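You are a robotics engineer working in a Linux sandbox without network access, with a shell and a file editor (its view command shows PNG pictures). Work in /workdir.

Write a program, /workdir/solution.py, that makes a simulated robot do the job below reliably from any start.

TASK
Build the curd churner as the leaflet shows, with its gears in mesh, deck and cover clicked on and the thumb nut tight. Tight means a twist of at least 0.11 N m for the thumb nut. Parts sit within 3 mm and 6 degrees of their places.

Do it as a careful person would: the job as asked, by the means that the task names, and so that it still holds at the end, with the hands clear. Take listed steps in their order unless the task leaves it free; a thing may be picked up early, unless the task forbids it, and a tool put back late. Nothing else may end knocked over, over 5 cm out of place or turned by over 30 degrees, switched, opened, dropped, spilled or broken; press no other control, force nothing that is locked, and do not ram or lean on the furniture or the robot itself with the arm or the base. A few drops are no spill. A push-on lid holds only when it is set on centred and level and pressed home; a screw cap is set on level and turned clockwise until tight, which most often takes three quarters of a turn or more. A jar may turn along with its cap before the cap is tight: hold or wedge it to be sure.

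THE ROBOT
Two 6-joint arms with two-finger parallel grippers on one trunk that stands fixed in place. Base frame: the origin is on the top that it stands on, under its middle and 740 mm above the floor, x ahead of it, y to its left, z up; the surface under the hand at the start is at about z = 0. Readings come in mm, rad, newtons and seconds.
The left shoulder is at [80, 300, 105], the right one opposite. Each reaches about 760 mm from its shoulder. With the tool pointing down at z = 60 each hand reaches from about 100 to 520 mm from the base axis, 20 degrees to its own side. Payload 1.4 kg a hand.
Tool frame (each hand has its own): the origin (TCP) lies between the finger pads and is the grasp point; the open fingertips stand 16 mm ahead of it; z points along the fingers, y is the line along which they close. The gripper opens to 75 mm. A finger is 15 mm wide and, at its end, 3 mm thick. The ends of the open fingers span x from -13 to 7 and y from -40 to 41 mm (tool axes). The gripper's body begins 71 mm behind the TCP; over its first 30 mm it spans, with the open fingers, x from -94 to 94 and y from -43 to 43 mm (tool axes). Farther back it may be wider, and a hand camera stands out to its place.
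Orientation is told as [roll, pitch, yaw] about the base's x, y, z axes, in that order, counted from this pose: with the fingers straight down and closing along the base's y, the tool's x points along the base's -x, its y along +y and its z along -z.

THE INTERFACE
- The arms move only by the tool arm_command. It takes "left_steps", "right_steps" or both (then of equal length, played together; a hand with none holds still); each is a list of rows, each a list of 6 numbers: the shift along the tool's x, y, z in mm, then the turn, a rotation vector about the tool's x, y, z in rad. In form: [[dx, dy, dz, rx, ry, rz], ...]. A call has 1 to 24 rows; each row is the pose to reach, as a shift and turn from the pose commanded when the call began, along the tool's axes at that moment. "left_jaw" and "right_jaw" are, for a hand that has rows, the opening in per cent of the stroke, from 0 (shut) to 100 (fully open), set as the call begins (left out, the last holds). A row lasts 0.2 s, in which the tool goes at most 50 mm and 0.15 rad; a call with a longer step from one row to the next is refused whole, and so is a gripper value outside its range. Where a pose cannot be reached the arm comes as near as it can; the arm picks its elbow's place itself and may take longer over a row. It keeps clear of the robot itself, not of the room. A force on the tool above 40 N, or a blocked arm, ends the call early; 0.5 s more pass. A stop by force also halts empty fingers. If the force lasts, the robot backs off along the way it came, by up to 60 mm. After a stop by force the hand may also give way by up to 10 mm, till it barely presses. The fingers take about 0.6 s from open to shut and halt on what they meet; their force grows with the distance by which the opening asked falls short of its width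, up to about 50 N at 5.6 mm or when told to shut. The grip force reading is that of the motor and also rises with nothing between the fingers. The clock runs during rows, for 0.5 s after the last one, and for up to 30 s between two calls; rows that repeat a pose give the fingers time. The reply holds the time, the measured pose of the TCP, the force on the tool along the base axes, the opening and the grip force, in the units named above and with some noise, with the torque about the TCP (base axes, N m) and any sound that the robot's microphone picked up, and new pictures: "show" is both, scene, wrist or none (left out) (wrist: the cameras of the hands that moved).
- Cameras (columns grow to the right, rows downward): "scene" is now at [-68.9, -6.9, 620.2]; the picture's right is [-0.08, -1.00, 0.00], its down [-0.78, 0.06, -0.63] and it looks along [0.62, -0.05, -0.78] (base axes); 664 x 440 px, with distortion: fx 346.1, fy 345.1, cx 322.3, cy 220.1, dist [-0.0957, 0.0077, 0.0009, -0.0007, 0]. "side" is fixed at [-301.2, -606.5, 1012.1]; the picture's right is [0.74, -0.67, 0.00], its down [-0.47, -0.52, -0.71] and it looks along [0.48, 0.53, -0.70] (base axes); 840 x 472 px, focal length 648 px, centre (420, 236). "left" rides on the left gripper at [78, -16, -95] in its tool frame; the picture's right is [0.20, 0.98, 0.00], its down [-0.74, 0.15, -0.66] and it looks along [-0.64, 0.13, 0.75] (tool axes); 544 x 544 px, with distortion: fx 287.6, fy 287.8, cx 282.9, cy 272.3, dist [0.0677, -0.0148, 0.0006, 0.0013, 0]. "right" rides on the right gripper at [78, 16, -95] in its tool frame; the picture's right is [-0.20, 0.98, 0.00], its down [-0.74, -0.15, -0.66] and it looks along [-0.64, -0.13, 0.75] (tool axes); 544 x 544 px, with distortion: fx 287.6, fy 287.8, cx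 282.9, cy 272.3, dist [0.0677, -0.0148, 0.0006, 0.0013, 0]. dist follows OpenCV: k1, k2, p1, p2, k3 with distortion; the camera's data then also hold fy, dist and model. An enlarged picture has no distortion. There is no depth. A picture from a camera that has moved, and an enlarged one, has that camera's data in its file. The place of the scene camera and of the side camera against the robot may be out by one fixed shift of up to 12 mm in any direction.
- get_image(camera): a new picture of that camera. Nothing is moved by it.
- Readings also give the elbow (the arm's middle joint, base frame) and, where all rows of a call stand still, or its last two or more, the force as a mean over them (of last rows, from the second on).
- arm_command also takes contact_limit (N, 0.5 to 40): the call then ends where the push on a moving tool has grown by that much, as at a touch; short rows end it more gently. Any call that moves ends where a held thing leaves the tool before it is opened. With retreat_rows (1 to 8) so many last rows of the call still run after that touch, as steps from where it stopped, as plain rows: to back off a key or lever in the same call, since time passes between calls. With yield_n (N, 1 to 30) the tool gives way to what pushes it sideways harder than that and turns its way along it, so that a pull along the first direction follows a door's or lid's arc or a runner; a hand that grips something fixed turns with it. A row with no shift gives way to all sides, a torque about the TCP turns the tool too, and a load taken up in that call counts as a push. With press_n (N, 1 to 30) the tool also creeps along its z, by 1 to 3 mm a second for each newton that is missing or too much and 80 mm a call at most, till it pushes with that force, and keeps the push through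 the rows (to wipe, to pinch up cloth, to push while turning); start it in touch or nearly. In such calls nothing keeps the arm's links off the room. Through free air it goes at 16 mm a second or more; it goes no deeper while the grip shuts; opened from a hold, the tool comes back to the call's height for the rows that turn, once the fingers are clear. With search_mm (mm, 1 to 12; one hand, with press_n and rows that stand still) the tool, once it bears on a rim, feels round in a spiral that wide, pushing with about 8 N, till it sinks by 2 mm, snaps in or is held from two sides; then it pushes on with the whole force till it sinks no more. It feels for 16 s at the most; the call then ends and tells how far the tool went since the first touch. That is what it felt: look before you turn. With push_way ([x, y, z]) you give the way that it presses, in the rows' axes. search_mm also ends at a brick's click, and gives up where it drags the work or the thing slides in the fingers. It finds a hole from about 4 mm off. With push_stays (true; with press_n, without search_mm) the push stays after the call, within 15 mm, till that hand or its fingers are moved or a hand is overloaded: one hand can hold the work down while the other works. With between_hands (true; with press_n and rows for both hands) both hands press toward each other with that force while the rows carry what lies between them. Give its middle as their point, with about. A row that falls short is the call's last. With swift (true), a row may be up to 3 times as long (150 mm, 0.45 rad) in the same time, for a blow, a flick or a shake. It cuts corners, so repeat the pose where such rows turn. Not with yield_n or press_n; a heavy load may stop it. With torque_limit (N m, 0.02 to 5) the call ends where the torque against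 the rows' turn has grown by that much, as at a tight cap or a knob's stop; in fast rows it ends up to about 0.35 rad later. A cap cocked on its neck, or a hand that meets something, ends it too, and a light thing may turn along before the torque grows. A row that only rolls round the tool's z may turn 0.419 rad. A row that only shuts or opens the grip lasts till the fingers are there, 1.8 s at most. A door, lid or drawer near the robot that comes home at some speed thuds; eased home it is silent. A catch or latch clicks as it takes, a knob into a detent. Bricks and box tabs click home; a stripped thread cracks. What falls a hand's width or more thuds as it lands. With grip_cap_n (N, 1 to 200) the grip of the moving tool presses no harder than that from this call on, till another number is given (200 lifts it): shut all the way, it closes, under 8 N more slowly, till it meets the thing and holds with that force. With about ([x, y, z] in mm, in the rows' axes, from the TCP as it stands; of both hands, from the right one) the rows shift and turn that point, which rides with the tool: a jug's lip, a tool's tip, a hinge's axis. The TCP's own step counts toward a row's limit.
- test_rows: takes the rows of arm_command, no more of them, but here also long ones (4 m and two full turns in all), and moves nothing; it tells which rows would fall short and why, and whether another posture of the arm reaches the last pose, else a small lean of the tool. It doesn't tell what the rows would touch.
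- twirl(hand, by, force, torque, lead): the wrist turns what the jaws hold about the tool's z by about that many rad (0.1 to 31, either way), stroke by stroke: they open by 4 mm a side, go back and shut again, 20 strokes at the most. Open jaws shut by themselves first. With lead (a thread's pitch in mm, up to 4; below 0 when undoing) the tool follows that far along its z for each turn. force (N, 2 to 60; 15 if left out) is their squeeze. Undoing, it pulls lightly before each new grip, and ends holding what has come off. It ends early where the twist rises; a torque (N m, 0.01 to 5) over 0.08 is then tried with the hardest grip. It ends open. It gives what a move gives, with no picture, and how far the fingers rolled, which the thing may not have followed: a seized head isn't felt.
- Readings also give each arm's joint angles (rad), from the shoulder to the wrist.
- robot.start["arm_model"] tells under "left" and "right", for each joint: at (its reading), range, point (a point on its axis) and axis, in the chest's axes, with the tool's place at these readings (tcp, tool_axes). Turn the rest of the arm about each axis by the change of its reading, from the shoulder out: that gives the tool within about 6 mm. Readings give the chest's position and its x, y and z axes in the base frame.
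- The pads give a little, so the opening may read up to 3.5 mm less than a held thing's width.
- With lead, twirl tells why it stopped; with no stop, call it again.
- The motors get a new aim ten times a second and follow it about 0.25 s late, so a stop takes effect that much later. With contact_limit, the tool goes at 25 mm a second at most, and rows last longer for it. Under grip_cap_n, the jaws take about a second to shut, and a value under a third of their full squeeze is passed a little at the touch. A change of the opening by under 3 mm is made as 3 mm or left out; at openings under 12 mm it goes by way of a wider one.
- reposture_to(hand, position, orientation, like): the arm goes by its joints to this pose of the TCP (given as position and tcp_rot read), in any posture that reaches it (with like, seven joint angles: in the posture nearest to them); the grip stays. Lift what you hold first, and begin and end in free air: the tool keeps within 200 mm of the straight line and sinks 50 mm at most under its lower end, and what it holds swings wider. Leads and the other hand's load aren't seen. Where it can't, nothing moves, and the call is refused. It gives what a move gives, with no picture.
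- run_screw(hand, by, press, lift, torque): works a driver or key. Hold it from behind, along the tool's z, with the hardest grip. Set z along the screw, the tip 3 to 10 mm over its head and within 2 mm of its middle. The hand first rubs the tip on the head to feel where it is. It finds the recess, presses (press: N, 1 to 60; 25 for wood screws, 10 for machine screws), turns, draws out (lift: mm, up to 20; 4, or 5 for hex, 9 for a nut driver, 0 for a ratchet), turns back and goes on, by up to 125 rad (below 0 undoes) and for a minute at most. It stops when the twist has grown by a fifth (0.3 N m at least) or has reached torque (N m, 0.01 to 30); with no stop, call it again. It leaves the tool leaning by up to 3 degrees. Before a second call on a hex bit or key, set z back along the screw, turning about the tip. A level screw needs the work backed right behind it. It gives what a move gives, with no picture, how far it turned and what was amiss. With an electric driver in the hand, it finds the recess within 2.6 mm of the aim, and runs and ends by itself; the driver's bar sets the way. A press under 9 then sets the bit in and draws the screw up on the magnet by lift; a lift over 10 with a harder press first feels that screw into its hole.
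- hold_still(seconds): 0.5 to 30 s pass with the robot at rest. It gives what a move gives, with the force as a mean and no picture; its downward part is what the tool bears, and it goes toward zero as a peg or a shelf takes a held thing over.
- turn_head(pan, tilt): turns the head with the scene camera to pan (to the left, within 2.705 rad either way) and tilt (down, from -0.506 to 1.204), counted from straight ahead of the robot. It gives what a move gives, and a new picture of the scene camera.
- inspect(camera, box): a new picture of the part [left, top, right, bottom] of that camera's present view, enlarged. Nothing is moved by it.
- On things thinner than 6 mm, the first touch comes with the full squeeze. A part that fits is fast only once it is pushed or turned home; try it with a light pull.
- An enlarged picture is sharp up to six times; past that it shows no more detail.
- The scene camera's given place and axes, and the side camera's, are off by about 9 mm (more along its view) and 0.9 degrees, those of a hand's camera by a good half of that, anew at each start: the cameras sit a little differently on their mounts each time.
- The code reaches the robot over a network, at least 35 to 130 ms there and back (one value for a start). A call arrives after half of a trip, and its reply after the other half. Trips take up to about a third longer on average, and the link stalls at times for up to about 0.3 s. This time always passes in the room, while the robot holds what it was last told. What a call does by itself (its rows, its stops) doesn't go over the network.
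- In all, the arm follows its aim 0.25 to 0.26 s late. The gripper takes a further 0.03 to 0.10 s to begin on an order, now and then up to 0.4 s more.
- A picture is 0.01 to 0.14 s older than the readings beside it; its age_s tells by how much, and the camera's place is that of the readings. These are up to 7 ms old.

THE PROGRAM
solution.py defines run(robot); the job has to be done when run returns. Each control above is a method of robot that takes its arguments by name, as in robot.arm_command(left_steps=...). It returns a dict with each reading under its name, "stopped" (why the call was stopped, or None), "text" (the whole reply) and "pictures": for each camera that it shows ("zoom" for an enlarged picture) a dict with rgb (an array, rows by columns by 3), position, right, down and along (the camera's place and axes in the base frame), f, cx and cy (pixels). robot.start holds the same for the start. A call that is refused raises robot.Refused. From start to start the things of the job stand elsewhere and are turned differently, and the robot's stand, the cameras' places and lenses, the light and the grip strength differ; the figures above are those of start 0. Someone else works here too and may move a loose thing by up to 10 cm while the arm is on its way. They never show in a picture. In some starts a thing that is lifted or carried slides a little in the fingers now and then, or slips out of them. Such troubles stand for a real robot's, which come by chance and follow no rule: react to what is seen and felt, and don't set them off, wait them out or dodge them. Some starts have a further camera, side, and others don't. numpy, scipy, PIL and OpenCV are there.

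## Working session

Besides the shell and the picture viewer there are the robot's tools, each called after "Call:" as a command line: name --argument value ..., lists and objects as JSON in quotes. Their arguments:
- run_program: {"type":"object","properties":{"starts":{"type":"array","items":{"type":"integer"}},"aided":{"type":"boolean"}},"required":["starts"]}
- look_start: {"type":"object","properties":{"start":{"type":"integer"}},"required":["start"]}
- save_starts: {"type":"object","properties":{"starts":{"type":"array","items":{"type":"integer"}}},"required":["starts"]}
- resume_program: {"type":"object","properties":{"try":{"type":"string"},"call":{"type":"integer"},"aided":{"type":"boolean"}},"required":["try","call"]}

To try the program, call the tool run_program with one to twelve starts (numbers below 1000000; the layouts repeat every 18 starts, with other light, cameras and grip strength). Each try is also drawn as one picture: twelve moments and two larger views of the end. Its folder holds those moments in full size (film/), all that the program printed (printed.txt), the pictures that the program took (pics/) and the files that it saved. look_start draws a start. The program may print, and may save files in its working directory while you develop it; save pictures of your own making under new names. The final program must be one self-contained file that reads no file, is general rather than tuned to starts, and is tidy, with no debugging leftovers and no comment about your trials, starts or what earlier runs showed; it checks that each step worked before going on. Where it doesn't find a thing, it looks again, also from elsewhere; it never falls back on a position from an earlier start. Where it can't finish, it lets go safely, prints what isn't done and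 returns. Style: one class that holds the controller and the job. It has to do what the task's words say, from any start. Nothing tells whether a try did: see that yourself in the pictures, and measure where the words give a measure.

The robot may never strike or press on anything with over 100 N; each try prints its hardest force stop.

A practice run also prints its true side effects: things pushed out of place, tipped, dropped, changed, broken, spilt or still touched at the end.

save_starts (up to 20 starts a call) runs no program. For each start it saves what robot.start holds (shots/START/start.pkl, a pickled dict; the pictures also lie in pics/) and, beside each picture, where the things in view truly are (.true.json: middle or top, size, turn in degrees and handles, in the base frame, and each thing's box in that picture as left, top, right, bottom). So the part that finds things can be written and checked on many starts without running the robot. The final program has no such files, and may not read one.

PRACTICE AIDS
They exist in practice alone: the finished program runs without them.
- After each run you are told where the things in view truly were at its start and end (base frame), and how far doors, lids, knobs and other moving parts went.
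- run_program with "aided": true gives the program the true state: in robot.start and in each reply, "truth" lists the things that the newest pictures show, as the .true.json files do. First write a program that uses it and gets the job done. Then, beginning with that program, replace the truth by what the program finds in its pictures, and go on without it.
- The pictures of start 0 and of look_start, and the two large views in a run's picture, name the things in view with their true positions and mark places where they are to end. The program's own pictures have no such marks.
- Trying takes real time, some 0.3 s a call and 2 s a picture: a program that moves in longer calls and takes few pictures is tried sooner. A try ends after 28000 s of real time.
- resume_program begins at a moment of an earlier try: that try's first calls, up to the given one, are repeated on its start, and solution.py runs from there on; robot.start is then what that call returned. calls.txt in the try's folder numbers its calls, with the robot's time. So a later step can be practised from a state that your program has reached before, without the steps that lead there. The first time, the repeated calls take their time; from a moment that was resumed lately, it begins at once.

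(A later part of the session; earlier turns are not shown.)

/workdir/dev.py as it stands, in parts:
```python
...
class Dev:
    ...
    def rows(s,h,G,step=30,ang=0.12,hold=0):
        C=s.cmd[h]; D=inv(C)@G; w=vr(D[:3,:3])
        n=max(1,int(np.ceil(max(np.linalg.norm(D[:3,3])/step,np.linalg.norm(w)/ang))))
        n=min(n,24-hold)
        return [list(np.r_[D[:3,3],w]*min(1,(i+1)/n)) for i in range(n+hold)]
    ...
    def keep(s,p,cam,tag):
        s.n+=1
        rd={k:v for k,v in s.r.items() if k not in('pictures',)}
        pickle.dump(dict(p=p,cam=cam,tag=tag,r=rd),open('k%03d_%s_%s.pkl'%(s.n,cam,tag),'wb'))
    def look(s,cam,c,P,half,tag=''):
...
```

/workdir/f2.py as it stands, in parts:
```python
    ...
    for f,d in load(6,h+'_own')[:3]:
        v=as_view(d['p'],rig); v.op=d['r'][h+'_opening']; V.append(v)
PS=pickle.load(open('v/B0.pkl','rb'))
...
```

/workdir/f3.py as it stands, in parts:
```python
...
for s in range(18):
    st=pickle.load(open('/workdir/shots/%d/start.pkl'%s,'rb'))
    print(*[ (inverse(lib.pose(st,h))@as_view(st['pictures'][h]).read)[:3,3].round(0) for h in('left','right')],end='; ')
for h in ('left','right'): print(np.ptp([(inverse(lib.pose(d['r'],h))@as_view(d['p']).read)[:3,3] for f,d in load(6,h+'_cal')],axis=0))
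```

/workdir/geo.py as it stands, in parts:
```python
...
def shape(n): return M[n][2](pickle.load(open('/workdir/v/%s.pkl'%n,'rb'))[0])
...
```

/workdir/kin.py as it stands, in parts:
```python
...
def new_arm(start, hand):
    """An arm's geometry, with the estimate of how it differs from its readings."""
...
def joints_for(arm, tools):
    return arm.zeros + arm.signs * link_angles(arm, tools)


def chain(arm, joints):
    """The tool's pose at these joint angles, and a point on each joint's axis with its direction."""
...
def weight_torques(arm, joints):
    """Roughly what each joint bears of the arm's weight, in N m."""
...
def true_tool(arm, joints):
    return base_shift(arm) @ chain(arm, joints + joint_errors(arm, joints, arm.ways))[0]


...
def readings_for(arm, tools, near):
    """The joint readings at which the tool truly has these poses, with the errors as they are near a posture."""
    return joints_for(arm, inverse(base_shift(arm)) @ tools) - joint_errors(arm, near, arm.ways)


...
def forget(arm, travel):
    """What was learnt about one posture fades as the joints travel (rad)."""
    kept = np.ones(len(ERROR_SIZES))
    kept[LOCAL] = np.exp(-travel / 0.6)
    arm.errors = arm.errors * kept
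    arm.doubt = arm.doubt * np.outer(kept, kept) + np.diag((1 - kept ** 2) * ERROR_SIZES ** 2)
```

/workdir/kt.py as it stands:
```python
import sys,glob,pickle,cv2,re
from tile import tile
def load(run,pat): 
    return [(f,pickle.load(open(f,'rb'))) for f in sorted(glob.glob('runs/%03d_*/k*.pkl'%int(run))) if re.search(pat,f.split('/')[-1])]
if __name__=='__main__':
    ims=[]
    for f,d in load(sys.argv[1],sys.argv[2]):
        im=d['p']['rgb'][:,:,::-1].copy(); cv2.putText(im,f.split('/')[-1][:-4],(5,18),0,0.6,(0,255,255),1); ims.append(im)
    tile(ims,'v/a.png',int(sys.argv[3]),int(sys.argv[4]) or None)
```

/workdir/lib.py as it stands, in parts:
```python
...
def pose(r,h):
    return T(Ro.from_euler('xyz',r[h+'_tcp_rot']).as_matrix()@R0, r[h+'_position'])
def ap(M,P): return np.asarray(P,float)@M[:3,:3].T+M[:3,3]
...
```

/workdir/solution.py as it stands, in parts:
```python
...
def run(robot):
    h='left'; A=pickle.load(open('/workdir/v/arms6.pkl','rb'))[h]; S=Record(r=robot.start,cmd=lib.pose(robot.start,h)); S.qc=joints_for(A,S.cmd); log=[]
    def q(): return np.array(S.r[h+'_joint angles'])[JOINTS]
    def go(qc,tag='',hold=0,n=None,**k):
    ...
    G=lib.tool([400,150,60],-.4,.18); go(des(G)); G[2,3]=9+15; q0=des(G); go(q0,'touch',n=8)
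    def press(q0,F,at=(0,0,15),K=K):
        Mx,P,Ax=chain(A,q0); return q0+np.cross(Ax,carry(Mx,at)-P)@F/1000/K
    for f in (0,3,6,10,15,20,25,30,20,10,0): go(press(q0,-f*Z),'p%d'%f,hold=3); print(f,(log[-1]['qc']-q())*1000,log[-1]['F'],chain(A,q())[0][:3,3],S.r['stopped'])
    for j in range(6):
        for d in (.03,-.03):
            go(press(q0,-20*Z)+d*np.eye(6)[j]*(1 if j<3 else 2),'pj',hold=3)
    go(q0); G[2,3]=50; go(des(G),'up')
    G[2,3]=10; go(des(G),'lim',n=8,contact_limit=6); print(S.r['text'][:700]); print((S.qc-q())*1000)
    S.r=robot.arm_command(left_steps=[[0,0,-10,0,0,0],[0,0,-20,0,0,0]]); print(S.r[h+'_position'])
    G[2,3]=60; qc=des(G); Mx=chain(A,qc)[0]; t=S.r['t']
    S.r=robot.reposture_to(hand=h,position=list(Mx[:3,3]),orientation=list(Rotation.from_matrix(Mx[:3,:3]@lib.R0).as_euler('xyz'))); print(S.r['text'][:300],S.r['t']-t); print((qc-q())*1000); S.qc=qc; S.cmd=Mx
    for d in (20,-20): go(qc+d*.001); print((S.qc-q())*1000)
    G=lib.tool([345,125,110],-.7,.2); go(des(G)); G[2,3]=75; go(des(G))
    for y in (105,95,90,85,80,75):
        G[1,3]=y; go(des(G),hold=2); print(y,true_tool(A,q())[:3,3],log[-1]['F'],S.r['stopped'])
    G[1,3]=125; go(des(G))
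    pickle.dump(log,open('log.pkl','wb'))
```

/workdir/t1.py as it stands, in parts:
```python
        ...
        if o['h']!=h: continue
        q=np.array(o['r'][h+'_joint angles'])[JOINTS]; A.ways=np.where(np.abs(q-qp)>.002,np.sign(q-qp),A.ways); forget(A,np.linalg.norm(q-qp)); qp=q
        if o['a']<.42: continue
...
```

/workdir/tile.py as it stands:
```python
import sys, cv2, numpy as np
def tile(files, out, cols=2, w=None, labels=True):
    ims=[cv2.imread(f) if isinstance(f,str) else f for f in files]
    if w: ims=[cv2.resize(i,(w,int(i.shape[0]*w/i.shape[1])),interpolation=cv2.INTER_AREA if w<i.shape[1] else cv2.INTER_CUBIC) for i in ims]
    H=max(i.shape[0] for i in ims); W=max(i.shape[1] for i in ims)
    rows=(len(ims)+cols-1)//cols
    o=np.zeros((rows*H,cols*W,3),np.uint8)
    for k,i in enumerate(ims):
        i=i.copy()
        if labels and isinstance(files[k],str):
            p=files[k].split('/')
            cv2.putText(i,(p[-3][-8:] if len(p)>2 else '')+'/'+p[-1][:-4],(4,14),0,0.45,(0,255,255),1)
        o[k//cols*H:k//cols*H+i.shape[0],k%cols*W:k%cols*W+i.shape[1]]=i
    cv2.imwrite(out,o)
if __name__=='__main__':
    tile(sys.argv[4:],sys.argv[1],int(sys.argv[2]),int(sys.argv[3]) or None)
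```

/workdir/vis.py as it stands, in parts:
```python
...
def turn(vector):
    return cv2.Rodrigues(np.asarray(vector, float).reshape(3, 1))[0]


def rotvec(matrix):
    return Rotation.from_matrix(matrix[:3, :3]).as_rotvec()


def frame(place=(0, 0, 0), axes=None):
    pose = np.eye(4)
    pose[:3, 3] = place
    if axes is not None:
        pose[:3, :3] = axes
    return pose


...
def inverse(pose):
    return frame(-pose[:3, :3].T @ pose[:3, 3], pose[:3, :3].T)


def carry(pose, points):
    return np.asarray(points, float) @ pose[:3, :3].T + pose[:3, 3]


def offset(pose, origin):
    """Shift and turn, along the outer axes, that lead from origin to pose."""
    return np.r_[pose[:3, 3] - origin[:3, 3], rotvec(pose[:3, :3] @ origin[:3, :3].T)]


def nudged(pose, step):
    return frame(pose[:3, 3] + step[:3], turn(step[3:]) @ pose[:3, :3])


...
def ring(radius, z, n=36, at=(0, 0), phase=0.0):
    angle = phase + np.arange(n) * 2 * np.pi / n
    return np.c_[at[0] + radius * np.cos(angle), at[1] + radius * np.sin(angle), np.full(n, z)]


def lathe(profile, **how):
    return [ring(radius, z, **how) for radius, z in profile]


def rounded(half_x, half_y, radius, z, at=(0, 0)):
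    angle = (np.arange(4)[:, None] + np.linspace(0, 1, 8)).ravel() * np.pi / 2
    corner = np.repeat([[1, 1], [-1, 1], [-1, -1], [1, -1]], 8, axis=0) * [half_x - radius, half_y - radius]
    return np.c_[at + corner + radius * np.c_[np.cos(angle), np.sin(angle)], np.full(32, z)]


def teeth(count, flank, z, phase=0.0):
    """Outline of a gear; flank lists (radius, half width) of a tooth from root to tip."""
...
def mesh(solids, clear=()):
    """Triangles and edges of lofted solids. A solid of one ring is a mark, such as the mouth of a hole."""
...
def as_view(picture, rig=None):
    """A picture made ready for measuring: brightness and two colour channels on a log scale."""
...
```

```bash
cd /workdir; cat > t2.py <<'E'
from kin import *
import pickle
np.set_printoptions(precision=1,suppress=True,linewidth=220)
L=pickle.load(open('runs/007_start0/log.pkl','rb')); A=pickle.load(open('v/arms6.pkl','rb'))['left']
for k in range(3):
    i0=[i for i,l in enumerate(L) if l['tag']=='st%d'%k]; q0=L[i0[0]-1]['qc']; print('posture',k,q0,weight_torques(A,q0))
    S=[L[i] for i in [i0[0]-2,i0[0]-1]+i0]
    if k==0: print('c ',' '.join('%3d'%round(x) for x in [(l['qc']-q0)[0]*1000 for l in S]))
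    for j in range(6): print('j%d'%j,' '.join('%3d'%round(x) for x in [(l['q']-q0)[j]*1000 for l in S]))
P=[l for l in L if l['tag'][0]=='p']; TA=[];DQ=[]
for l in P:
    M,Pp,Ax=chain(A,l['q']); TA.append(np.cross(Ax,M[:3,3]-Pp)@l['F'][:3]/1000+Ax@l['F'][3:]); DQ.append(l['qc']-l['q'])
TA=np.array(TA); DQ=np.array(DQ)
for j in range(6):
    c=np.polyfit(DQ[:,j],TA[:,j],1); print(j,'k %.1f b %.2f res %.3f'%(c[0],c[1],np.std(TA[:,j]-np.polyval(c,DQ[:,j]))),np.ptp(DQ[:,j])*1000)
for l,t in list(zip(P,TA))[11:]: print((l['qc']-l['q'])*1000,(l['q']-P[4]['q'])*1000,np.round(t,2).tolist())
E
python t2.py
```

```text
posture 0 [0.3 0.3 1.4 1.3 1.6 0.4] [ 0.   7.4  5.3  0.4 -0.  -0. ]
c    0   0   4   8  12  16  20  24  20  16  12   8   4   0  -4  -8 -12 -16 -20 -24 -20 -16 -12  -8  -4   0   4   8  12  16  20  24
j0  -9  -7  -2   2   5   7  12  19  16  16  14  16   9   5  -2  -3  -7 -16 -19 -19 -19 -16 -16 -10  -9  -3  -3   0   5   7  14  19
j1  12  12  10  10   8  10  12  13  13  13  13  13  12   8   8   6  -1  -6 -11 -11 -11 -11 -11 -11  -9  -8  -4  -1   3   3   8  12
j2  -5  -3   0   4   5   7  16  18  18  18  16  16  14  14  -2  -2  -3  -5 -12 -23 -23 -23 -17 -16 -16  -5  -2   4   7  16  16  18
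j3   7   7   5   7   7  11  17  19  19  19  19  16   9   0   0  -2  -9 -14 -17 -16 -16 -16 -16 -12  -7  -7  -5   2   5   5  14  17
j4 -14 -14  -8  -3   4   6  11  18  16  18  14  14   9   4  -3  -1  -7 -14 -19 -17 -19 -17 -17 -12 -12  -5  -5  -1   7   6  13  18
j5 -14 -14  -5  -3   6   6   7  18  16  18  18  18  16   7   4  -3  -3 -14 -14 -19 -17 -17 -17 -10 -10  -8  -3  -3   4   6  13  13
posture 1 [0.7 0.4 1.4 1.2 1.6 0.1] [ 0.   8.3  5.4  0.5  0.  -0. ]
j0  -7  -7  -5   2   5   9  16  19  17  16  14  14   7   3   0  -7 -11 -14 -16 -16 -16 -14 -12 -12 -11  -5  -2   0   7  10  14  17
j1   2   2   2   2   6   6  12  18  18  18  18  18  16  14  14   6   2   2  -5  -7 -10 -10 -10 -10 -10 -10  -8  -7   4   7   7  12
j2  -9  -9  -5   5   5  12  14  14  14  14  14   9   9   9   2   0  -4 -11 -11 -11 -11 -11 -11 -11   0   0  10  14  14  14  17  28
j3  13  10   8   5   6   6   8  19  19  17  12  12   8   1   1  -4  -8  -8 -16 -18 -20 -20 -18 -11 -11  -9  -6  -1   6  12  12  17
j4   7   4   4   7   7   7  14  14  16  14  14  14   9   9   4  -1  -5 -10 -12 -12 -12 -12 -12 -10 -12  -7  -7  -3   6   9  11  18
j5   8   3   3   3   5   5  13  13  15  15  15  15   8   8   3  -4  -8 -13 -18 -16 -16 -16 -16 -15 -11 -11  -4   1   1  10  10  17
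posture 2 [ 0.6 -0.1  1.9  1.4  1.6 -0.2] [ 0.   4.3  5.   0.1 -0.  -0. ]
j0  -5  -7  -2   0   7  14  18  19  18  14  16  14   5   0  -2  -5  -9 -12 -17 -26 -21 -19 -16  -5  -5  -3   0   4  11  11  16  23
j1   0   0   0   0   0   3   7  14  17  17  17  17  17  12   7   5   3  -6 -14 -14 -14 -14 -12 -14 -11  -9  -4   0   5   7  15  22
j2   2   2   2  11  11  18  19  25  23  23  21  18  12  11   7   5  -3  -5  -9 -14 -12 -14 -12 -10  -7  -2  -2   5   7  14  14  16
j3 -12 -10  -2  -2   4   4  11  12  12  14  12  11   9   5  -2  -5  -9 -14 -17 -17 -19 -17 -16 -16 -14  -7  -5  -3   2   5   9  14
j4   5   5   6   6  10  10  15  20  18  17  17  13   8   5   1  -1  -2  -9 -13 -20 -18 -18 -16 -11 -11  -6  -4   1   6   8  13  18
j5   0   0   2   2   7   9  11  14  16  14  14  14   9   5  -2  -2  -3 -10 -12 -24 -21 -19 -19 -14 -10  -5  -2   0   5   7  12  18Traceback (most recent call last):
  File "/workdir/t2.py", line 10, in <module>
    P=[l for l in L if l['tag'][0]=='p']; TA=[];DQ=[]
                       ~~~~~~~~^^^
IndexError: string index out of range
```

```bash
cd /workdir; sed -i "s/q=np.array(o\['r'\]\[h+'_joint angles'\])\[JOINTS\];/q=joints_for(A,lib.pose(o['r'],h));/" t1.py; python t1.py | grep -v '^\[ *-\?0\.\?2 \|^ \[ *0\.98\|^ \[ *-\?0\. \+-0.66\|^ \[  0\.  '; sed -i "s/def q(): return np.array(S.r\[h+'_joint angles'\])\[JOINTS\]/def q(): return joints_for(A,lib.pose(S.r,h))/" solution.py; sed -i "s/print(S.r\['text'\]\[:700\]); /print(S.r['stopped'],S.r['text'][600:1500]); /; s/print(S.r\['text'\]\[:300\],/print(/; /for y in (105/,+1d" solution.py; sed -i "s/007_/008_/; s/l\['tag'\]\[0\]/l['tag'][:1]/" t2.py; python - <<'E'
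import sys; sys.path.insert(0,'/workdir')
from geo import *
import lib
for h in ('left','right'):
    L=load(6,h+'_cal'); Ms=[inverse(lib.pose(d['r'],h))@as_view(d['p']).read for f,d in L]
    A=np.array([np.c_[np.eye(3),lib.pose(d['r'],h)[:3,:3].T] for f,d in L]).reshape(-1,6); b=np.array([m[:3,3] for m in Ms]).ravel()
    x=np.linalg.lstsq(A,b,rcond=None)[0]; print(x,np.std(b-A@x),np.std([m[:3,3] for m in Ms],axis=0),np.std([offset(m,Ms[0])[3:] for m in Ms],axis=0)*1000)
E
```

```text
[ -43.97    0.07 -166.38] [264.02 252.25  73.99] [ 20. 105.] [-1.  1.  1.  1.  1. -1.] [0.   1.57 0.24 1.33 1.57 0.  ]
[15.63 15.19 24.28  0.05  0.05  0.06] [43.15 43.85 51.7   0.1   0.09  0.14]
[[  0.2   -0.74  -0.64  77.31]
[[11.1  6.7  3.   1.4  1.2  6.5  2.   1.4  0.8  1.8  1.9  1.4  0.6  3.   1.4  1.6  8.4  1.   0.8  2.1  1.   0.8  1.2  1.4  0.8  0.7  0.8  0.2  2.4  1.2  1.   0.9  0.5
   0.6  1.3  1.4  0.7  0.3  0.9  0.8  0.7  0.8  0.8  0.7  0.9  0.8]
 [ 2.7  7.2  2.1  6.7  1.5 57.3 13.1  4.3  2.2  7.  10.3  6.3  3.9 13.9 18.4  8.1 65.2  2.1  3.3 17.2  3.9  7.5 12.4  7.4  6.3  0.9  3.7  0.1  8.5 10.5  4.7  6.7  3.3
   8.8  8.7 18.3  2.5  1.1  2.8  7.6  2.4  3.5  3.   3.5 15.2  2.3]]
[[-0.21  0.15 -0.66 -0.71 -0.32 -1.59]
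 [-0.56 -0.26  0.09  0.03 -1.22  0.01]
 [ 0.89 -0.32 -0.89 -0.59  0.59  0.43]
 [-0.56 -0.67  0.14  0.08 -0.97 -0.45]
 [ 0.    0.63  1.85 -0.01  1.46  0.04]
 [-0.49 -1.53 -1.53  2.21 -0.89 -0.8 ]]
[ 3.56 -1.27 -3.57 -0.    0.    0.  ] [0.27 0.97 0.51 0.   0.   0.01]
[ -43.95    0.   -166.32] [263.99 252.34  74.07] [ 20. 105.] [ 1.  1.  1.  1. -1.  1.] [-0.    1.57  0.24  1.33  1.57 -0.  ]
[33.64 28.48 50.76  0.04  0.04  0.06] [ 95.73  96.45 103.25   0.08   0.09   0.12]
[[ -0.2   -0.74  -0.64  78.88]
[[ 6.8  3.2  1.9  3.5  2.1  1.8  0.3  1.1  0.4  0.6  0.3  0.7  0.3  0.9  0.6  0.7  0.9  1.8  0.8  1.4  0.6  0.6  0.8  1.   0.5  1.1  0.9  2.3  0.5  0.7  0.9  0.4  0.7
   0.5  0.3  0.7  0.5  0.3  0.4  0.5  0.3  0.1  0.2  0.2  0.5]
 [ 0.7  3.5  1.9  3.9  3.   2.9  0.8  1.3  0.7  1.8  0.6  1.5  0.6  1.5  1.3  2.9  4.1 11.7  3.   7.8  1.4  2.5  1.5  5.1  2.4  8.6  8.3 17.2  7.5 44.6 29.4 10.5 16.2
   6.4 14.5 17.4  4.2  4.9  3.6  3.3  4.3  2.4  0.6  2.2 18.3]]
[[-0.66  0.3  -0.19 -0.32 -1.18 -0.1 ]
 [-0.3  -0.37 -0.09 -0.03 -1.01 -0.03]
 [-1.33  0.31 -0.2   0.48 -0.67 -0.07]
 [-0.62 -0.36 -0.23 -0.03 -0.35 -0.01]
 [ 0.    0.25 -0.03  0.63  1.    0.06]
 [ 0.57  0.69 -1.67  1.76 -0.94 -0.15]]
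[-5.31  1.23 -0.8   0.   -0.01 -0.  ] [0.25 0.92 0.49 0.   0.   0.01]
[ 77.79 -16.17 -95.11   0.23  -0.06   0.46] 0.16128660483328552 [0.14 0.27 0.13] [0.75 0.57 0.61]
[ 77.82  16.14 -94.86  -0.69  -0.79  -0.58] 0.19836346594973198 [0.34 0.62 0.31] [0.68 0.81 0.68]
```

Call:
run_program --starts '[0]'

```text
start 0: the program ran to its end; ended at 137 s after 131 calls; force stops 0; side effects: none; picture: runs/008_start0/film.png
truly, at the start (base frame, mm): churner beater middle [257.0, 190.0, 51.0], turned 103.0 degrees; small gear middle [216.0, -131.0, 14.0], turned -146.0 degrees; churner beater middle [276.0, 260.0, 51.0], turned 71.0 degrees; small gear middle [210.0, -4.0, 9.0], turned -151.0 degrees; big gear middle [308.0, -275.0, 32.0], turned -134.0 degrees; churner crank middle [295.0, 344.0, 24.0], turned 93.0 degrees; gear deck middle [464.0, 263.0, 43.0], turned 75.0 degrees; gear cover middle [378.0, -132.0, 18.0], turned -174.0 degrees; thumb nut middle [423.0, -295.0, 17.0], turned -177.0 degrees; churner jar middle [345.0, 40.0, 44.0], turned -90.0 degrees; churner work board middle [375.0, 40.0, 12.0], turned -90.0 degrees; purple stock tumbler middle [680.0, -425.0, 45.0], turned 90.0 degrees; blue stock tumbler middle [585.0, 575.0, 45.0], turned 90.0 degrees; churner leaflet middle [652.0, -38.0, 133.0], turned -90.0 degrees; red stock tumbler middle [675.0, -510.0, 45.0], turned 90.0 degrees; yellow stock tumbler middle [685.0, 505.0, 45.0], turned 90.0 degrees
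truly, at the end (base frame, mm): churner beater middle [257.0, 190.0, 51.0], turned 103.0 degrees; small gear middle [215.0, -131.0, 13.0], turned -146.0 degrees; churner beater middle [276.0, 260.0, 51.0], turned 71.0 degrees; small gear middle [210.0, -4.0, 9.0], turned -151.0 degrees; big gear middle [308.0, -275.0, 32.0], turned -134.0 degrees; churner crank middle [295.0, 344.0, 24.0], turned 93.0 degrees; gear deck middle [436.0, 313.0, 43.0], turned 74.0 degrees; gear cover middle [378.0, -132.0, 18.0], turned -174.0 degrees; thumb nut middle [423.0, -295.0, 17.0], turned -177.0 degrees; churner jar middle [345.0, 40.0, 44.0], turned -90.0 degrees; churner work board middle [375.0, 40.0, 12.0], turned -90.0 degrees; purple stock tumbler middle [680.0, -425.0, 45.0], turned 90.0 degrees; churner leaflet middle [652.0, -38.0, 133.0], turned -90.0 degrees; red stock tumbler middle [675.0, -510.0, 45.0], turned 90.0 degrees
0 [ -5.6   7.1  11.6 -12.4  -6.2   5. ] [-0.2 -0.8  1.5  0.1  0.  -0. ] [401.4 150.8  27.6] None
3 [-3.8 19.6 10.3 -6.7 -5.2  5.7] [ 1.2 -0.5  4.1  0.1 -0.   0. ] [400.2 152.   24.9] None
6 [-2.7 31.4 20.1 -9.2 -2.2  6.6] [ 0.7 -1.2  7.   0.1  0.  -0. ] [400.1 152.1  24.6] None
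10 [ -2.   47.8  32.6 -12.    0.8   7.2] [-1.9 -0.3 10.6  0.1 -0.1 -0. ] [399.9 152.1  24.3] None
15 [ -2.2  69.2  46.8 -13.9  -0.1   6.9] [-1.9  0.3 15.2  0.  -0.1 -0.1] [399.8 152.4  23.9] None
20 [ -2.1  88.7  62.8 -17.6   1.2   6.9] [-4.2  0.7 20.1  0.  -0.1 -0.1] [399.6 152.5  23.3] None
25 [ -2.3 110.3  76.3 -19.8   2.4   6.6] [-0.8  0.1 24.   0.1 -0.1 -0. ] [399.1 152.6  22.8] None
30 [ -3.2 122.7  85.2 -22.5   2.5   5.4] [-1.5  0.5 26.8 -0.  -0.2 -0. ] [396.4 153.5  18.1] None
20 [ -2.8  89.3  62.4 -16.8   1.1   6.2] [-0.9 -0.1 18.9  0.  -0.1 -0. ] [399.6 152.2  23.4] None
10 [ -0.6  46.4  34.6 -13.6   0.8   6.6] [-2.8  0.3  9.5  0.1 -0.1 -0.1] [400.2 152.5  24.3] None
0 [ -1.    2.6  10.7 -12.5  -0.6   6.4] [-5.3  2.2 -1.4 -0.   0.  -0. ] [401.1 151.8  25.8] None
stopped in row 8 (left hand): the force on the tool changed by as much as was asked; the commanded pose now lies on the row's line, as far along as the tool got 40.9]
left joints allow a turn about the tool's z of: [2.094, -1.92]
chest position: [0.0, 0.2, 105.0]
chest axes: [[1.0, 0.0, 0.0], [0.0, 1.0, 0.0], [0.0, 0.0, 1.0]]
head pan, tilt: [-0.075, 0.894]
stopped in row 8 (left hand): the force on the tool changed by as much as was asked; the commanded pose now lies on the row's line, as far along as the tool got
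[ -0.2  21.9  37.6 -50.9   8.4   4.4]
[396.1, 152.9, 36.4]
0.8000000000000114
[ -0.3 -11.1 -15.5  11.2   7.2   4. ]
[ 3.3  7.6  4.6 11.2  4.4  3.5]
[ -1.3 -23.8  -9.2  -3.9  -2.1  -0.8]
```

```bash
cd /workdir; python t2.py
```

```text
posture 0 [0.3 0.3 1.4 1.3 1.6 0.4] [ 0.   7.4  5.3  0.4 -0.  -0. ]
c    0   0   4   8  12  16  20  24  20  16  12   8   4   0  -4  -8 -12 -16 -20 -24 -20 -16 -12  -8  -4   0   4   8  12  16  20  24
j0  -6  -5   0   3   3  10  15  21  17  17  16  16  10   2  -1  -6  -7 -12 -16 -21 -20 -17 -16 -12  -6  -4  -2   1   5  11  16  19
j1  15  15  13  14  12  13  14  14  13  13  13  14  13  12   8   2  -1  -6 -11 -13 -14 -13 -14 -15  -9  -8  -7  -2   2   4   8  19
j2  -6  -6  -5  -1   4  11  12  21  24  23  18  15  14  11   2  -4  -3  -6 -11 -18 -18 -20 -14 -13 -12  -7   2   4  10  16  18  16
j3   9   9  11  11  12  17  22  22  20  20  20  13   5   5   1  -6  -9 -14 -17 -18 -17 -16 -18 -14  -8  -6  -6   0   4   8  12  23
j4 -10 -10  -6  -1  -2   7  15  21  19  19  18  18   9   4  -1  -5  -6 -11 -16 -16 -16 -14 -14 -11 -12  -6  -5   0   5  10  15  19
j5 -13 -12  -5   0   4  10  12  21  19  19  20  15  14   6   4  -1  -6 -12 -12 -18 -17 -16 -17 -18  -8  -8  -2  -4   5   5  11  16
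posture 1 [0.7 0.4 1.4 1.2 1.6 0.1] [ 0.   8.3  5.4  0.5 -0.  -0. ]
j0  -8  -7  -6   3   5  10  14  20  19  15  15  11   5   1  -1  -7 -11 -13 -16 -20 -16 -18 -15 -14 -11  -4  -3   1   6   9  15  18
j1  -5  -6  -4   4   9  10  16  20  22  20  21  20  20  18  12   5   0  -2  -3  -5 -16 -16 -16 -16 -15 -12  -8  -7  -1   5   5  11
j2   4   2   2   3   3   4  11  16  15  17  15  15   8   8   4  -4  -5  -5 -13 -13 -11 -12 -11 -11  -7  -4   0   7  10  11  21  25
j3   7   7   4   7  10   9  16  21  22  17  17   9  10   7   0  -8  -9 -12 -13 -17 -27 -20 -15 -15 -10  -6  -1   0   2   9  10  13
j4   6   5   6   7   9   9  10  16  16  12  14  11   7   3   2   0  -8 -12 -17 -18 -15 -17 -16 -15 -13  -6  -6  -2   3   6  12  21
j5   3   4   5   5   5   5  12  13  14  13  13  13  12   5   1  -5 -12 -12 -15 -17 -15 -17 -16 -16 -10  -8  -3  -5   3   4  11  16
posture 2 [ 0.6 -0.1  1.9  1.4  1.6 -0.2] [ 0.   4.3  5.   0.1 -0.   0. ]
j0  -1  -1   3   1  10  14  13  15  14  12  14  10  11   2  -2  -7  -9 -16 -23 -24 -20 -18 -16 -11  -6  -5   0   4   7   9  14  24
j1   3   3   1   1   3  11  11  15  15  17  15  16  15  10   6   5  -1  -8 -13 -15 -15 -15 -16 -13 -10  -9  -2   2   7  10  19  20
j2  -5  -4   2   7  11  13  23  23  24  22  20  17  12   9   8   3  -1  -1  -5  -8 -11 -11 -10  -6  -6  -3  -1   3   8  13  13  17
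j3  -6  -6  -1   0   3   6   8  15  11  14  12  10   7   3  -6  -6 -11 -16 -18 -22 -22 -21 -17 -15  -9  -7  -6  -2   2   6  10  15
j4   8   8   8  10  11  13  12  15  16  14  14  13  12   7   4  -3  -5 -11 -15 -18 -17 -16 -15 -13  -8  -9  -4   3   8   8  14  20
j5   0   0  -1  -2   4  11   9  11  10   9  11   9  12   4   3  -6  -7 -10 -17 -21 -19 -19 -20 -15 -12  -7  -8  -4   6   8  10  16
0 k -56.7 b 0.06 res 0.227 21.42573099027051
1 k -80.9 b 0.30 res 0.410 120.13243385573819
2 k -80.0 b 0.61 res 0.861 74.92017735989998
3 k -15.4 b 0.09 res 0.422 101.60943240282683
4 k -7.7 b -0.02 res 0.099 82.15017654125512
5 k -8.4 b 0.02 res 0.043 33.337875351962076
[  6.4  85.7  67.9 -20.9 -26.8   6.3] [21.4  5.5 -6.4  4.9 27.8  0.5] [-0.99, -6.27, -3.56, 0.69, 0.48, -0.18]
[-15.1  84.9  68.4 -21.1  28.4  -0. ] [-17.2   6.4  -6.8   5.2 -27.4   6.9] [0.7, -6.85, -4.12, 0.53, -0.3, 0.04]
[  3.8 109.5  75.5 -28.6  19.7  -1.2] [ -6.   11.7 -13.9  12.7 -18.7   8. ] [0.09, -8.6, -5.16, 0.65, -0.22, 0.08]
[ 3.6 65.3 54.3 -6.3 17.3 -1.3] [ -5.8  -4.1   7.3  -9.6 -16.3   8.1] [-0.26, -5.99, -4.65, -0.44, -0.03, 0.03]
[ 3.8 96.4 76.7 -4.8 17.7 -1. ] [ -6.1  -5.2  14.9 -11.1 -16.7   7.8] [-0.1, -7.78, -5.5, -0.1, -0.11, 0.06]
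[  3.5  79.3  47.7 -29.8  16.6  -1.5] [ -5.7  12.  -16.1  13.8 -15.6   8.4] [0.2, -5.99, -3.16, 0.86, -0.24, 0.1]
[ 0.8 84.3 69.5 35.  11.5 -1.2] [ -3.    7.   -7.9   9.1 -10.5   8. ] [0.19, -7.21, -5.74, -0.75, -0.21, 0.04]
[  0.7  93.7  55.9 -66.7  13.1  -2.1] [ -2.9  -2.5   5.7  -9.3 -12.2   8.9] [0.14, -7.71, -4.96, 0.39, -0.14, -0.02]
[-4.  93.2 56.7 -9.  50.  -3.8] [ 1.8 -2.   4.9 -6.9 11.  10.6] [0.39, -7.12, -4.55, 0.3, -0.3, 0.04]
[  4.6  92.5  57.7 -11.1 -32.2  -0.3] [ -6.8  -1.2   3.9  -4.9 -26.8   7.1] [-0.24, -6.81, -4.54, 0.19, 0.14, 0.05]
[  5.4  92.3  58.6 -11.6  10.7  14. ] [-7.6 -1.1  3.  -4.4 -9.7 52.8] [-0.34, -6.48, -3.78, 0.59, 0.05, -0.07]
[  1.1  91.6  58.6 -10.5  17.1 -19.3] [ -3.3  -0.3   3.   -5.4 -16.1 -33.9] [-0.23, -7.32, -5.42, -0.3, -0.09, 0.16]
```

```bash
cd /workdir
cat > shapes.py <<'E'
from kin import *

BOARD_TOP = 9.0
PINS = [(-20.2, 18.0), (-20.2, -18.0)]
POST = (14.0, 0.0)
FINGER = np.array([(-55, 7.5, -64, 2.6, 22), (-45, 7.4, -54.3, 2, 19.9), (-12.4, 7.05, -25.8, 0, 6.65),
                   (3.7, 6.9, -15.3, 0, 4), (15.2, 6.1, -4.9, 0, 2.55)])


def slab(x0, x1, half, heights):
    return [np.array([[x1, half, z], [x0, half, z], [x0, -half, z], [x1, -half, z]], float) for z in heights]


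def square(profile):
    return lathe([(half * 2 ** 0.5, z) for half, z in profile], n=4, phase=np.pi / 4)


def block(half, low, high, corner=None, at=(0, 0), wall=0.0):
    """An upright prism that the hands keep clear of; a round one unless a corner radius is given."""
    half = np.ones(2) * half
    return [*at, *half, half.min() if corner is None else corner, low, high, wall]


def kind(name, shape, blocks, colour=None, period=None, grips=()):
    """period is the turn after which it looks the same; a grip is (x, width, lowest and highest z of the hold)."""
    return Record(name=name, shape=shape, blocks=np.array(blocks), colour=colour, period=period, grips=grips)


def beater_blades():
    side = np.array([(2, 4.6), (13, 4.6), (15.1, 5.5), (16, 7.6), (16, 28.2), (15.6, 29.2), (14.7, 30.1), (2, 36.3)])
    faces = [np.c_[side[:, 0], np.full(len(side), y), side[:, 1]] for y in (1, -1)]
    return [[face @ turn(Z * quarter * np.pi / 2).T for face in faces] for quarter in range(4)]


BOARD = kind('board', mesh([slab(-380, 380, 150, (-BOARD_TOP, 0))]), [block((380, 150), -BOARD_TOP, 0, 0)])
JAR = kind('jar',
           mesh([[rounded(53, 49, 23, z) for z in (0, 6.5)]]
                + [lathe([(2.9, 8), (2.9, 19.7), (1.8, 21.3)], n=16, at=pin) for pin in PINS],
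                [[rounded(50.5, 46.5, 20.6, 70)], [rounded(48.1, 44.1, 18.2, 70)]]),
           [block((53, 49), 0, 8, 23), block((50.5, 46.5), 0, 70, 20.6, wall=2.4)], 'teal', 2 * np.pi)
BEATER = kind('beater',
              mesh([lathe([(7.55, 0), (7.55, 17.6), (5, 18.6)], n=24), lathe([(4.1, 18.6), (4.1, 67)], n=24),
                    square([(2.85, 67), (2.85, 81.5), (1.36, 84)]), *beater_blades()]),
              [block(7.55, 0, 18), block((16, 1), 4.6, 33), block((1, 16), 4.6, 33), block(4.1, 0, 84)],
              'white', np.pi / 2, [(0, 8.2, 42, 67)])
DECK = kind('deck',
            mesh([[rounded(54 - inset, 50 - inset, 24 - inset, z)
                   for inset, z in ((0, 0), (0, 30.3), (2.7, 30.3), (2.7, 10.6))],
                  lathe([(3.93, 10.6), (3.93, 56.8), (3.2, 57.6), (3.2, 66.5)], n=24, at=POST),
                  *([ring(4.25, 10.6, at=pin)] for pin in PINS)]),
            [block((54, 50), 0, 10.6, 24), block((54, 50), 0, 30.3, 24, wall=2.7), block(4, 0, 66.5, at=POST)],
            'teal', 2 * np.pi, [(POST[0], 7.9, 30, 57)])
SMALL_GEAR = kind('small gear',
                  mesh([[teeth(12, [(9.8, 1.58), (12, 1.4), (14, 0.54)], z) for z in (0, 8)],
                        lathe([(7.5, 8), (7.5, 17)]), square([(3.05, 17)])]),
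                  [block(14, 0, 8), block(7.5, 0, 17)], 'yellow', np.pi / 2, [(0, 15, 9, 17)])
BIG_GEAR = kind('big gear',
                mesh([[teeth(26, [(23.8, 1.59), (26, 1.39), (28, 0.53)], z) for z in (0, 8)],
                      lathe([(9, 8), (9, 34.3)]), lathe([(7.7, 34.3), (7.7, 45.3)], n=6, phase=np.pi / 6),
                      [ring(4.2, 45.3)]]),
                [block(28, 0, 8), block(9, 0, 45.3)], 'orange', np.pi, [(0, 18, 16, 34)])
COVER = kind('cover',
             mesh([lathe([(15, 8.2), (15, 18), (9.7, 18), (9.7, 8.2)], at=POST)], [[rounded(54, 50, 24, 8.2)]]),
             [block((54, 50), 0, 8.2, 24), block(15, 0, 18, at=POST)], 'teal', 2 * np.pi, [(POST[0], 30, 9.2, 18)])
CRANK = kind('crank',
             mesh([lathe([(12, 0), (12, 10.8)]), [ring(7.94, 10.8, 6, phase=np.pi / 6)], slab(10, 48, 5.9, (0, 5.8)),
                   lathe([(9, 0), (9, 6.9), (6.4, 9.3), (6.6, 11.3), (9.3, 15.4), (9.3, 26.2), (8.3, 28.1),
                          (5.9, 28.9)], at=(52.1, 0))]),
             [block(12, 0, 10.8), block((26, 6), 0, 5.8, 0, (26, 0)), block(9.3, 0, 29, at=(52.1, 0))],
             'orange', 2 * np.pi, [(0, 24, 1.5, 10.8), (52.1, 18.6, 13, 27)])
NUT = kind('thumb nut', mesh([lathe([(13, 0), (13, 12.6), (11, 14.6)])]), [block(13, 0, 14.6)],
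           'teal', None, [(0, 26, 3, 13)])


def fingers(opening, rows=FINGER[1:]):
    """The two fingers in the tool's frame."""
    rings = [np.array([[near, opening / 2 + inner, z], [near, opening / 2 + outer, z],
                       [far, opening / 2 + outer, z], [far, opening / 2 + inner, z]])
             for z, near, far, inner, outer in rows]
    return mesh([rings, [(corners * [1, -1, 1])[::-1] for corners in rings]])
E
cat > job.py <<'E'
from shapes import *

DOWN = np.diag([-1.0, 1.0, -1.0])
STIFFNESS = np.array([80, 80, 80, 10, 10, 10.0])
STICTION = np.array([0.0055, 0.011, 0.008, 0.007, 0.0055, 0.0065])


class Trouble(Exception):
    """A step did not work."""


def read_pose(reply, hand):
    return frame(reply[hand + '_position'], Rotation.from_euler('xyz', reply[hand + '_tcp_rot']).as_matrix() @ DOWN)


def pointing(place, yaw=0.0, lean=0.0):
    """A tool pose with the fingers down, leaning away from the camera's side, then turned about the vertical."""
    return frame(place, turn(Z * yaw) @ turn(-Y * lean) @ DOWN)


def raised(pose, height):
    return frame(Z * height) @ pose


class Churner:
    def __init__(self, robot):
        self.robot, self.reply, self.heard = robot, robot.start, ''
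        self.arms = [new_arm(robot.start, hand) for hand in ('left', 'right')]
        self.lenses = dict(robot.start['pictures'])
        for arm in self.arms:
            arm.ordered = read_pose(robot.start, arm.hand)
            arm.mount = inverse(arm.ordered) @ as_view(self.lenses[arm.hand]).read
            arm.joints, arm.sag, arm.stick = joints_for(arm, arm.ordered), np.zeros(6), STICTION.copy()
            arm.side, arm.held = np.sign(arm.points[0, 1]), None
        self.take(robot.start)

    def take(self, reply):
        """Take in the readings of a reply."""
        self.reply = reply
        for arm in self.arms:
            joints = joints_for(arm, read_pose(reply, arm.hand))
            moved = np.where(np.abs(joints - arm.joints) > 0.003, joints - arm.joints, 0)
            arm.ways = np.where(moved != 0, np.sign(moved), arm.ways)
            forget(arm, np.linalg.norm(moved))
            arm.joints, arm.opening = joints, reply[arm.hand + '_opening']

    def tool(self, arm):
        return true_tool(arm, arm.joints)

    def reposture(self, arm, joints):
        """Give the arm an absolute aim, so that its commanded pose is known."""
        arm.ordered = chain(arm, joints)[0]
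        angles = Rotation.from_matrix(arm.ordered[:3, :3] @ DOWN).as_euler('xyz')
        self.take(self.robot.reposture_to(hand=arm.hand, position=arm.ordered[:3, 3].tolist(),
                                          orientation=angles.tolist()))

    def drive(self, arm, aims, opening=None, **options):
        """Send the joints' aims as rows. Returns why the arm stopped early, if it did."""
        poses = [arm.ordered]
        for aim in aims:
            last, step = poses[-1], offset(chain(arm, np.clip(aim, *(arm.limits + [[0.04], [-0.04]])))[0], poses[-1])
            count = int(max(np.linalg.norm(step[:3]) / 45, np.linalg.norm(step[3:]) / 0.14)) + 1
            poses += [nudged(last, step * part / count) for part in range(1, count + 1)]
        if opening is not None:
            options[arm.hand + '_jaw'] = float(np.clip(opening / 0.75, 0, 100))
        for first in range(1, len(poses), 24):
            steps = [inverse(arm.ordered) @ pose for pose in poses[first:first + 24]]
            options[arm.hand + '_steps'] = [[*step[:3, 3].tolist(), *rotvec(step).tolist()] for step in steps]
            self.take(self.robot.arm_command(**options))
            arm.ordered = arm.ordered @ steps[-1]
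            if self.reply['stopped']:
                why = self.reply['stopped']
                self.reposture(arm, arm.joints + arm.sag)
                return why

    def follow(self, arm, path, free=True, **options):
        """Lead the joints' readings along a path, making up for their sag and friction."""
        wanted, ways, aims = arm.joints, np.zeros(6), []
        for joints in path:
            moving = np.abs(joints - wanted) > 0.0012
            ways = np.where(moving, np.sign(joints - wanted), ways)
            wanted = np.where(moving, joints, wanted)
            aims.append(wanted + arm.sag + ways * arm.stick)
        stopped = self.drive(arm, aims, **options)
        if free and not stopped:
            short = np.clip(wanted - arm.joints, -0.012, 0.012) * np.abs(ways)
            arm.sag = np.clip(arm.sag + 0.3 * short, -0.05, 0.05)
            arm.stick = np.clip(arm.stick + 0.12 * short * ways, 0.4 * STICTION, 3 * STICTION)
        return stopped

    def swing(self, arm, *stations, **options):
        """Move joint by joint through the stations, easing in and out."""
        stations = np.array([arm.joints, *stations])
        length = np.r_[0, np.cumsum(np.abs(np.diff(stations, axis=0) * [1, 1, 1, 0.8, 0.7, 0.6]).max(1) + 1e-9)]
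        marks = length[-1] * (1 - np.cos(np.linspace(0, np.pi, int(length[-1] / 0.055) + 5)[1:])) / 2
        return self.follow(arm, np.array([np.interp(marks, length, column) for column in stations.T]).T, **options)

    def glide(self, arm, goal, pace=8.0, **options):
        """Move the tool straight to its true goal, by about so many mm a row."""
        start = self.tool(arm)
        step = offset(goal, start)
        count = int(max(np.linalg.norm(step[:3]), 150 * np.linalg.norm(step[3:])) / pace) + 2
        parts = np.sin(np.linspace(0, np.pi / 2, count + 1)[1:])
        path = readings_for(arm, np.array([nudged(start, step * part) for part in parts]), arm.joints)
        if np.isnan(path).any():
            raise Trouble('the %s hand cannot reach its goal' % arm.hand)
        return self.follow(arm, path, **options)

    def home_in(self, arm, goal, point, allowed=(0.5, 0.5, 1.2, 0.01, 0.01, 0.012), tries=5):
        """Bring the tool to its goal, judged at a point in the tool's frame, by moving as few joints as serve."""
        goal = goal @ frame(point)
        for _ in range(tries):
            miss = offset(goal, self.tool(arm) @ frame(point)) / allowed
            if np.abs(miss).max() < 1:
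                return True
            tool, points, axes = chain(arm, arm.joints)
            slopes = (np.c_[np.cross(axes, carry(tool, point) - points), axes] / allowed).T
            choices = []
            for code in range(1, 64):
                used = slopes * (code >> np.arange(6) & 1)
                step = np.linalg.solve(used.T @ used + 1e-6 * np.eye(6), used.T @ miss)
                if not (np.abs(step[used.any(0)]) < 0.0013).any():
                    choices.append((np.sum((miss - used @ step) ** 2) + np.sum((0.0018 * used) ** 2), code, step))
            if choices:
                self.follow(arm, [arm.joints + min(choices)[2]] * 2)
        return False

    def rest_joints(self, arm):
        return joints_for(arm, pointing([100, 560 * arm.side, 210], 1.42 * arm.side, 0.35))

    def zoom(self, camera, box):
        picture = self.lenses[camera]
        size = np.array(picture['rgb'].shape[1::-1])
        return self.robot.inspect(camera=camera, box=[int(round(edge)) for edge in np.clip(box, 0, [*size, *size])])['pictures']['zoom']
E
cat > solution.py <<'E'
import sys,os,time,pickle; sys.path.insert(0,'/workdir')
from job import *
np.set_printoptions(precision=1,suppress=True,linewidth=170)
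def run(robot):
    s=Churner(robot); n=[0]
    def keep(p,cam,tag):
        n[0]+=1; pickle.dump(dict(p=p,cam=cam,tag=tag,r={k:v for k,v in s.reply.items() if k!='pictures'}),open('k%03d_%s_%s.pkl'%(n[0],cam,tag),'wb'))
    pickle.dump(robot.start,open('start.pkl','wb'))
    for a in s.arms:
        up=joints_for(a,pointing([380,300*a.side,175],0,.3))
        s.reposture(a,up)
        for op in (75,30):
            s.drive(a,[up]*4,opening=op); keep(s.zoom(a.hand,[150,180,410,440]),a.hand,'own%d'%op)
        s.swing(a,s.rest_joints(a),opening=75)
    r=robot.turn_head(pan=0.08,tilt=0.98); s.take(r); s.lenses['scene']=r['pictures']['scene']; keep(r['pictures']['scene'],'scene','full')
    keep(s.zoom('scene',[0,0,664,440]),'scene','wide')
    for y in (90,215):
        for x in (10,150,290,430): keep(s.zoom('scene',[x,y,x+224,y+148]),'scene','tile')
E
```

```text
(no output)
```

Call:
run_program --starts '[2,4]'

```text
start 2: the program ran to its end; ended at 25 s after 24 calls; force stops 0; side effects: none; picture: runs/009_start2/film.png
truly, at the start (base frame, mm): churner beater middle [148.0, 363.0, 12.0], turned 119.0 degrees; small gear middle [236.0, -207.0, 18.0], turned 30.0 degrees; churner beater middle [232.0, 435.0, 51.0], turned 140.0 degrees; small gear middle [299.0, -261.0, 18.0], turned -144.0 degrees; big gear middle [208.0, -58.0, 28.0], turned 45.0 degrees; churner crank middle [233.0, 142.0, 24.0], turned 45.0 degrees; gear deck middle [458.0, 258.0, 43.0], turned -111.0 degrees; gear cover middle [475.0, -2.0, 18.0], turned -104.0 degrees; thumb nut middle [362.0, -170.0, 17.0], turned 178.0 degrees; churner jar middle [345.0, 90.0, 44.0], turned -90.0 degrees; churner work board middle [375.0, 90.0, 12.0], turned -90.0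 degrees; purple stock tumbler middle [680.0, -375.0, 45.0], turned 90.0 degrees; churner leaflet middle [648.0, 90.0, 133.0], turned -90.0 degrees; red stock tumbler middle [675.0, -460.0, 45.0], turned 90.0 degrees; blue stock tumbler middle [585.0, 625.0, 45.0], turned 90.0 degrees; yellow stock tumbler middle [685.0, 555.0, 45.0], turned 90.0 degrees
truly, at the end (base frame, mm): churner beater middle [148.0, 363.0, 12.0], turned 119.0 degrees; small gear middle [236.0, -207.0, 18.0], turned 30.0 degrees; churner beater middle [232.0, 435.0, 51.0], turned 140.0 degrees; small gear middle [299.0, -261.0, 18.0], turned -144.0 degrees; big gear middle [208.0, -58.0, 28.0], turned 45.0 degrees; churner crank middle [233.0, 142.0, 24.0], turned 45.0 degrees; gear deck middle [458.0, 258.0, 43.0], turned -111.0 degrees; gear cover middle [475.0, -2.0, 18.0], turned -104.0 degrees; thumb nut middle [362.0, -170.0, 17.0], turned 178.0 degrees

start 4: the program ran to its end; ended at 26 s after 24 calls; force stops 0; side effects: none; picture: runs/009_start4/film.png
truly, at the start (base frame, mm): churner beater middle [96.0, 84.0, 12.0], turned 81.0 degrees; small gear middle [221.0, 172.0, 18.0], turned -143.0 degrees; churner beater middle [252.0, 488.0, 12.0], turned 179.0 degrees; small gear middle [147.0, -177.0, 9.0], turned -175.0 degrees; big gear middle [177.0, 9.0, 32.0], turned 12.0 degrees; churner crank middle [209.0, 363.0, 24.0], turned 178.0 degrees; gear deck middle [376.0, 252.0, 43.0], turned 73.0 degrees; gear cover middle [410.0, -93.0, 18.0], turned -72.0 degrees; thumb nut middle [383.0, -213.0, 17.0], turned -151.0 degrees; purple stock tumbler middle [630.0, -425.0, 45.0], turned 90.0 degrees; churner work board middle [325.0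, 40.0, 12.0], turned -90.0 degrees; churner jar middle [295.0, 40.0, 44.0], turned -90.0 degrees; churner leaflet middle [597.0, 67.0, 133.0], turned -91.0 degrees; blue stock tumbler middle [535.0, 575.0, 45.0], turned 90.0 degrees; red stock tumbler middle [625.0, -510.0, 45.0], turned 90.0 degrees; yellow stock tumbler middle [635.0, 505.0, 45.0], turned 90.0 degrees
truly, at the end (base frame, mm): churner beater middle [96.0, 84.0, 12.0], turned 81.0 degrees; small gear middle [221.0, 172.0, 18.0], turned -143.0 degrees; churner beater middle [252.0, 488.0, 12.0], turned 179.0 degrees; small gear middle [147.0, -177.0, 9.0], turned -175.0 degrees; big gear middle [177.0, 9.0, 32.0], turned 12.0 degrees; churner crank middle [209.0, 363.0, 24.0], turned 178.0 degrees; gear deck middle [376.0, 252.0, 43.0], turned 73.0 degrees; gear cover middle [410.0, -93.0, 18.0], turned -72.0 degrees; thumb nut middle [383.0, -213.0, 17.0], turned -151.0 degrees
```

```bash
cd /workdir; python - <<'E'
from kt import *
L=load(9,'scene_wide'); tile([d['p']['rgb'][:,:,::-1] for f,d in L],'v/a.png',2,900)
for f,d in L+load(9,'scene_tile')[:2]+load(9,'scene_full'): print(f,{k:(v if k!='rgb' else v.shape) for k,v in d['p'].items() if k in('f','cx','cy','rgb','along','position')})
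E
```

```text
runs/009_start2/k006_scene_wide.pkl {'position': array([-75.4,   6.8, 612.8]), 'along': array([ 0.5571,  0.0446, -0.8292]), 'f': 341.0, 'cx': 319.2, 'cy': 221.2, 'rgb': (441, 664, 3)}
runs/009_start4/k006_scene_wide.pkl {'position': array([-75.4,   6.8, 612.7]), 'along': array([ 0.5565,  0.0445, -0.8297]), 'f': 269.7, 'cx': 318.1, 'cy': 221.6, 'rgb': (441, 664, 3)}
runs/009_start2/k007_scene_tile.pkl {'position': array([-75.4,   6.8, 612.8]), 'along': array([ 0.5572,  0.0446, -0.8292]), 'f': 1032.9, 'cx': 899.5, 'cy': 383.5, 'rgb': (441, 664, 3)}
runs/009_start2/k008_scene_tile.pkl {'position': array([-75.4,   6.8, 612.8]), 'along': array([ 0.5572,  0.0446, -0.8292]), 'f': 1120.6, 'cx': 512.3, 'cy': 388.1, 'rgb': (441, 664, 3)}
runs/009_start2/k005_scene_full.pkl {'position': array([-75.4,   6.8, 612.7]), 'along': array([ 0.5571,  0.0446, -0.8292]), 'f': 388.9, 'cx': 322.3, 'cy': 220.1, 'rgb': (440, 664, 3)}
runs/009_start4/k005_scene_full.pkl {'position': array([-75.4,   6.8, 612.7]), 'along': array([ 0.5564,  0.0445, -0.8297]), 'f': 329.2, 'cx': 322.3, 'cy': 220.1, 'rgb': (440, 664, 3)}
```

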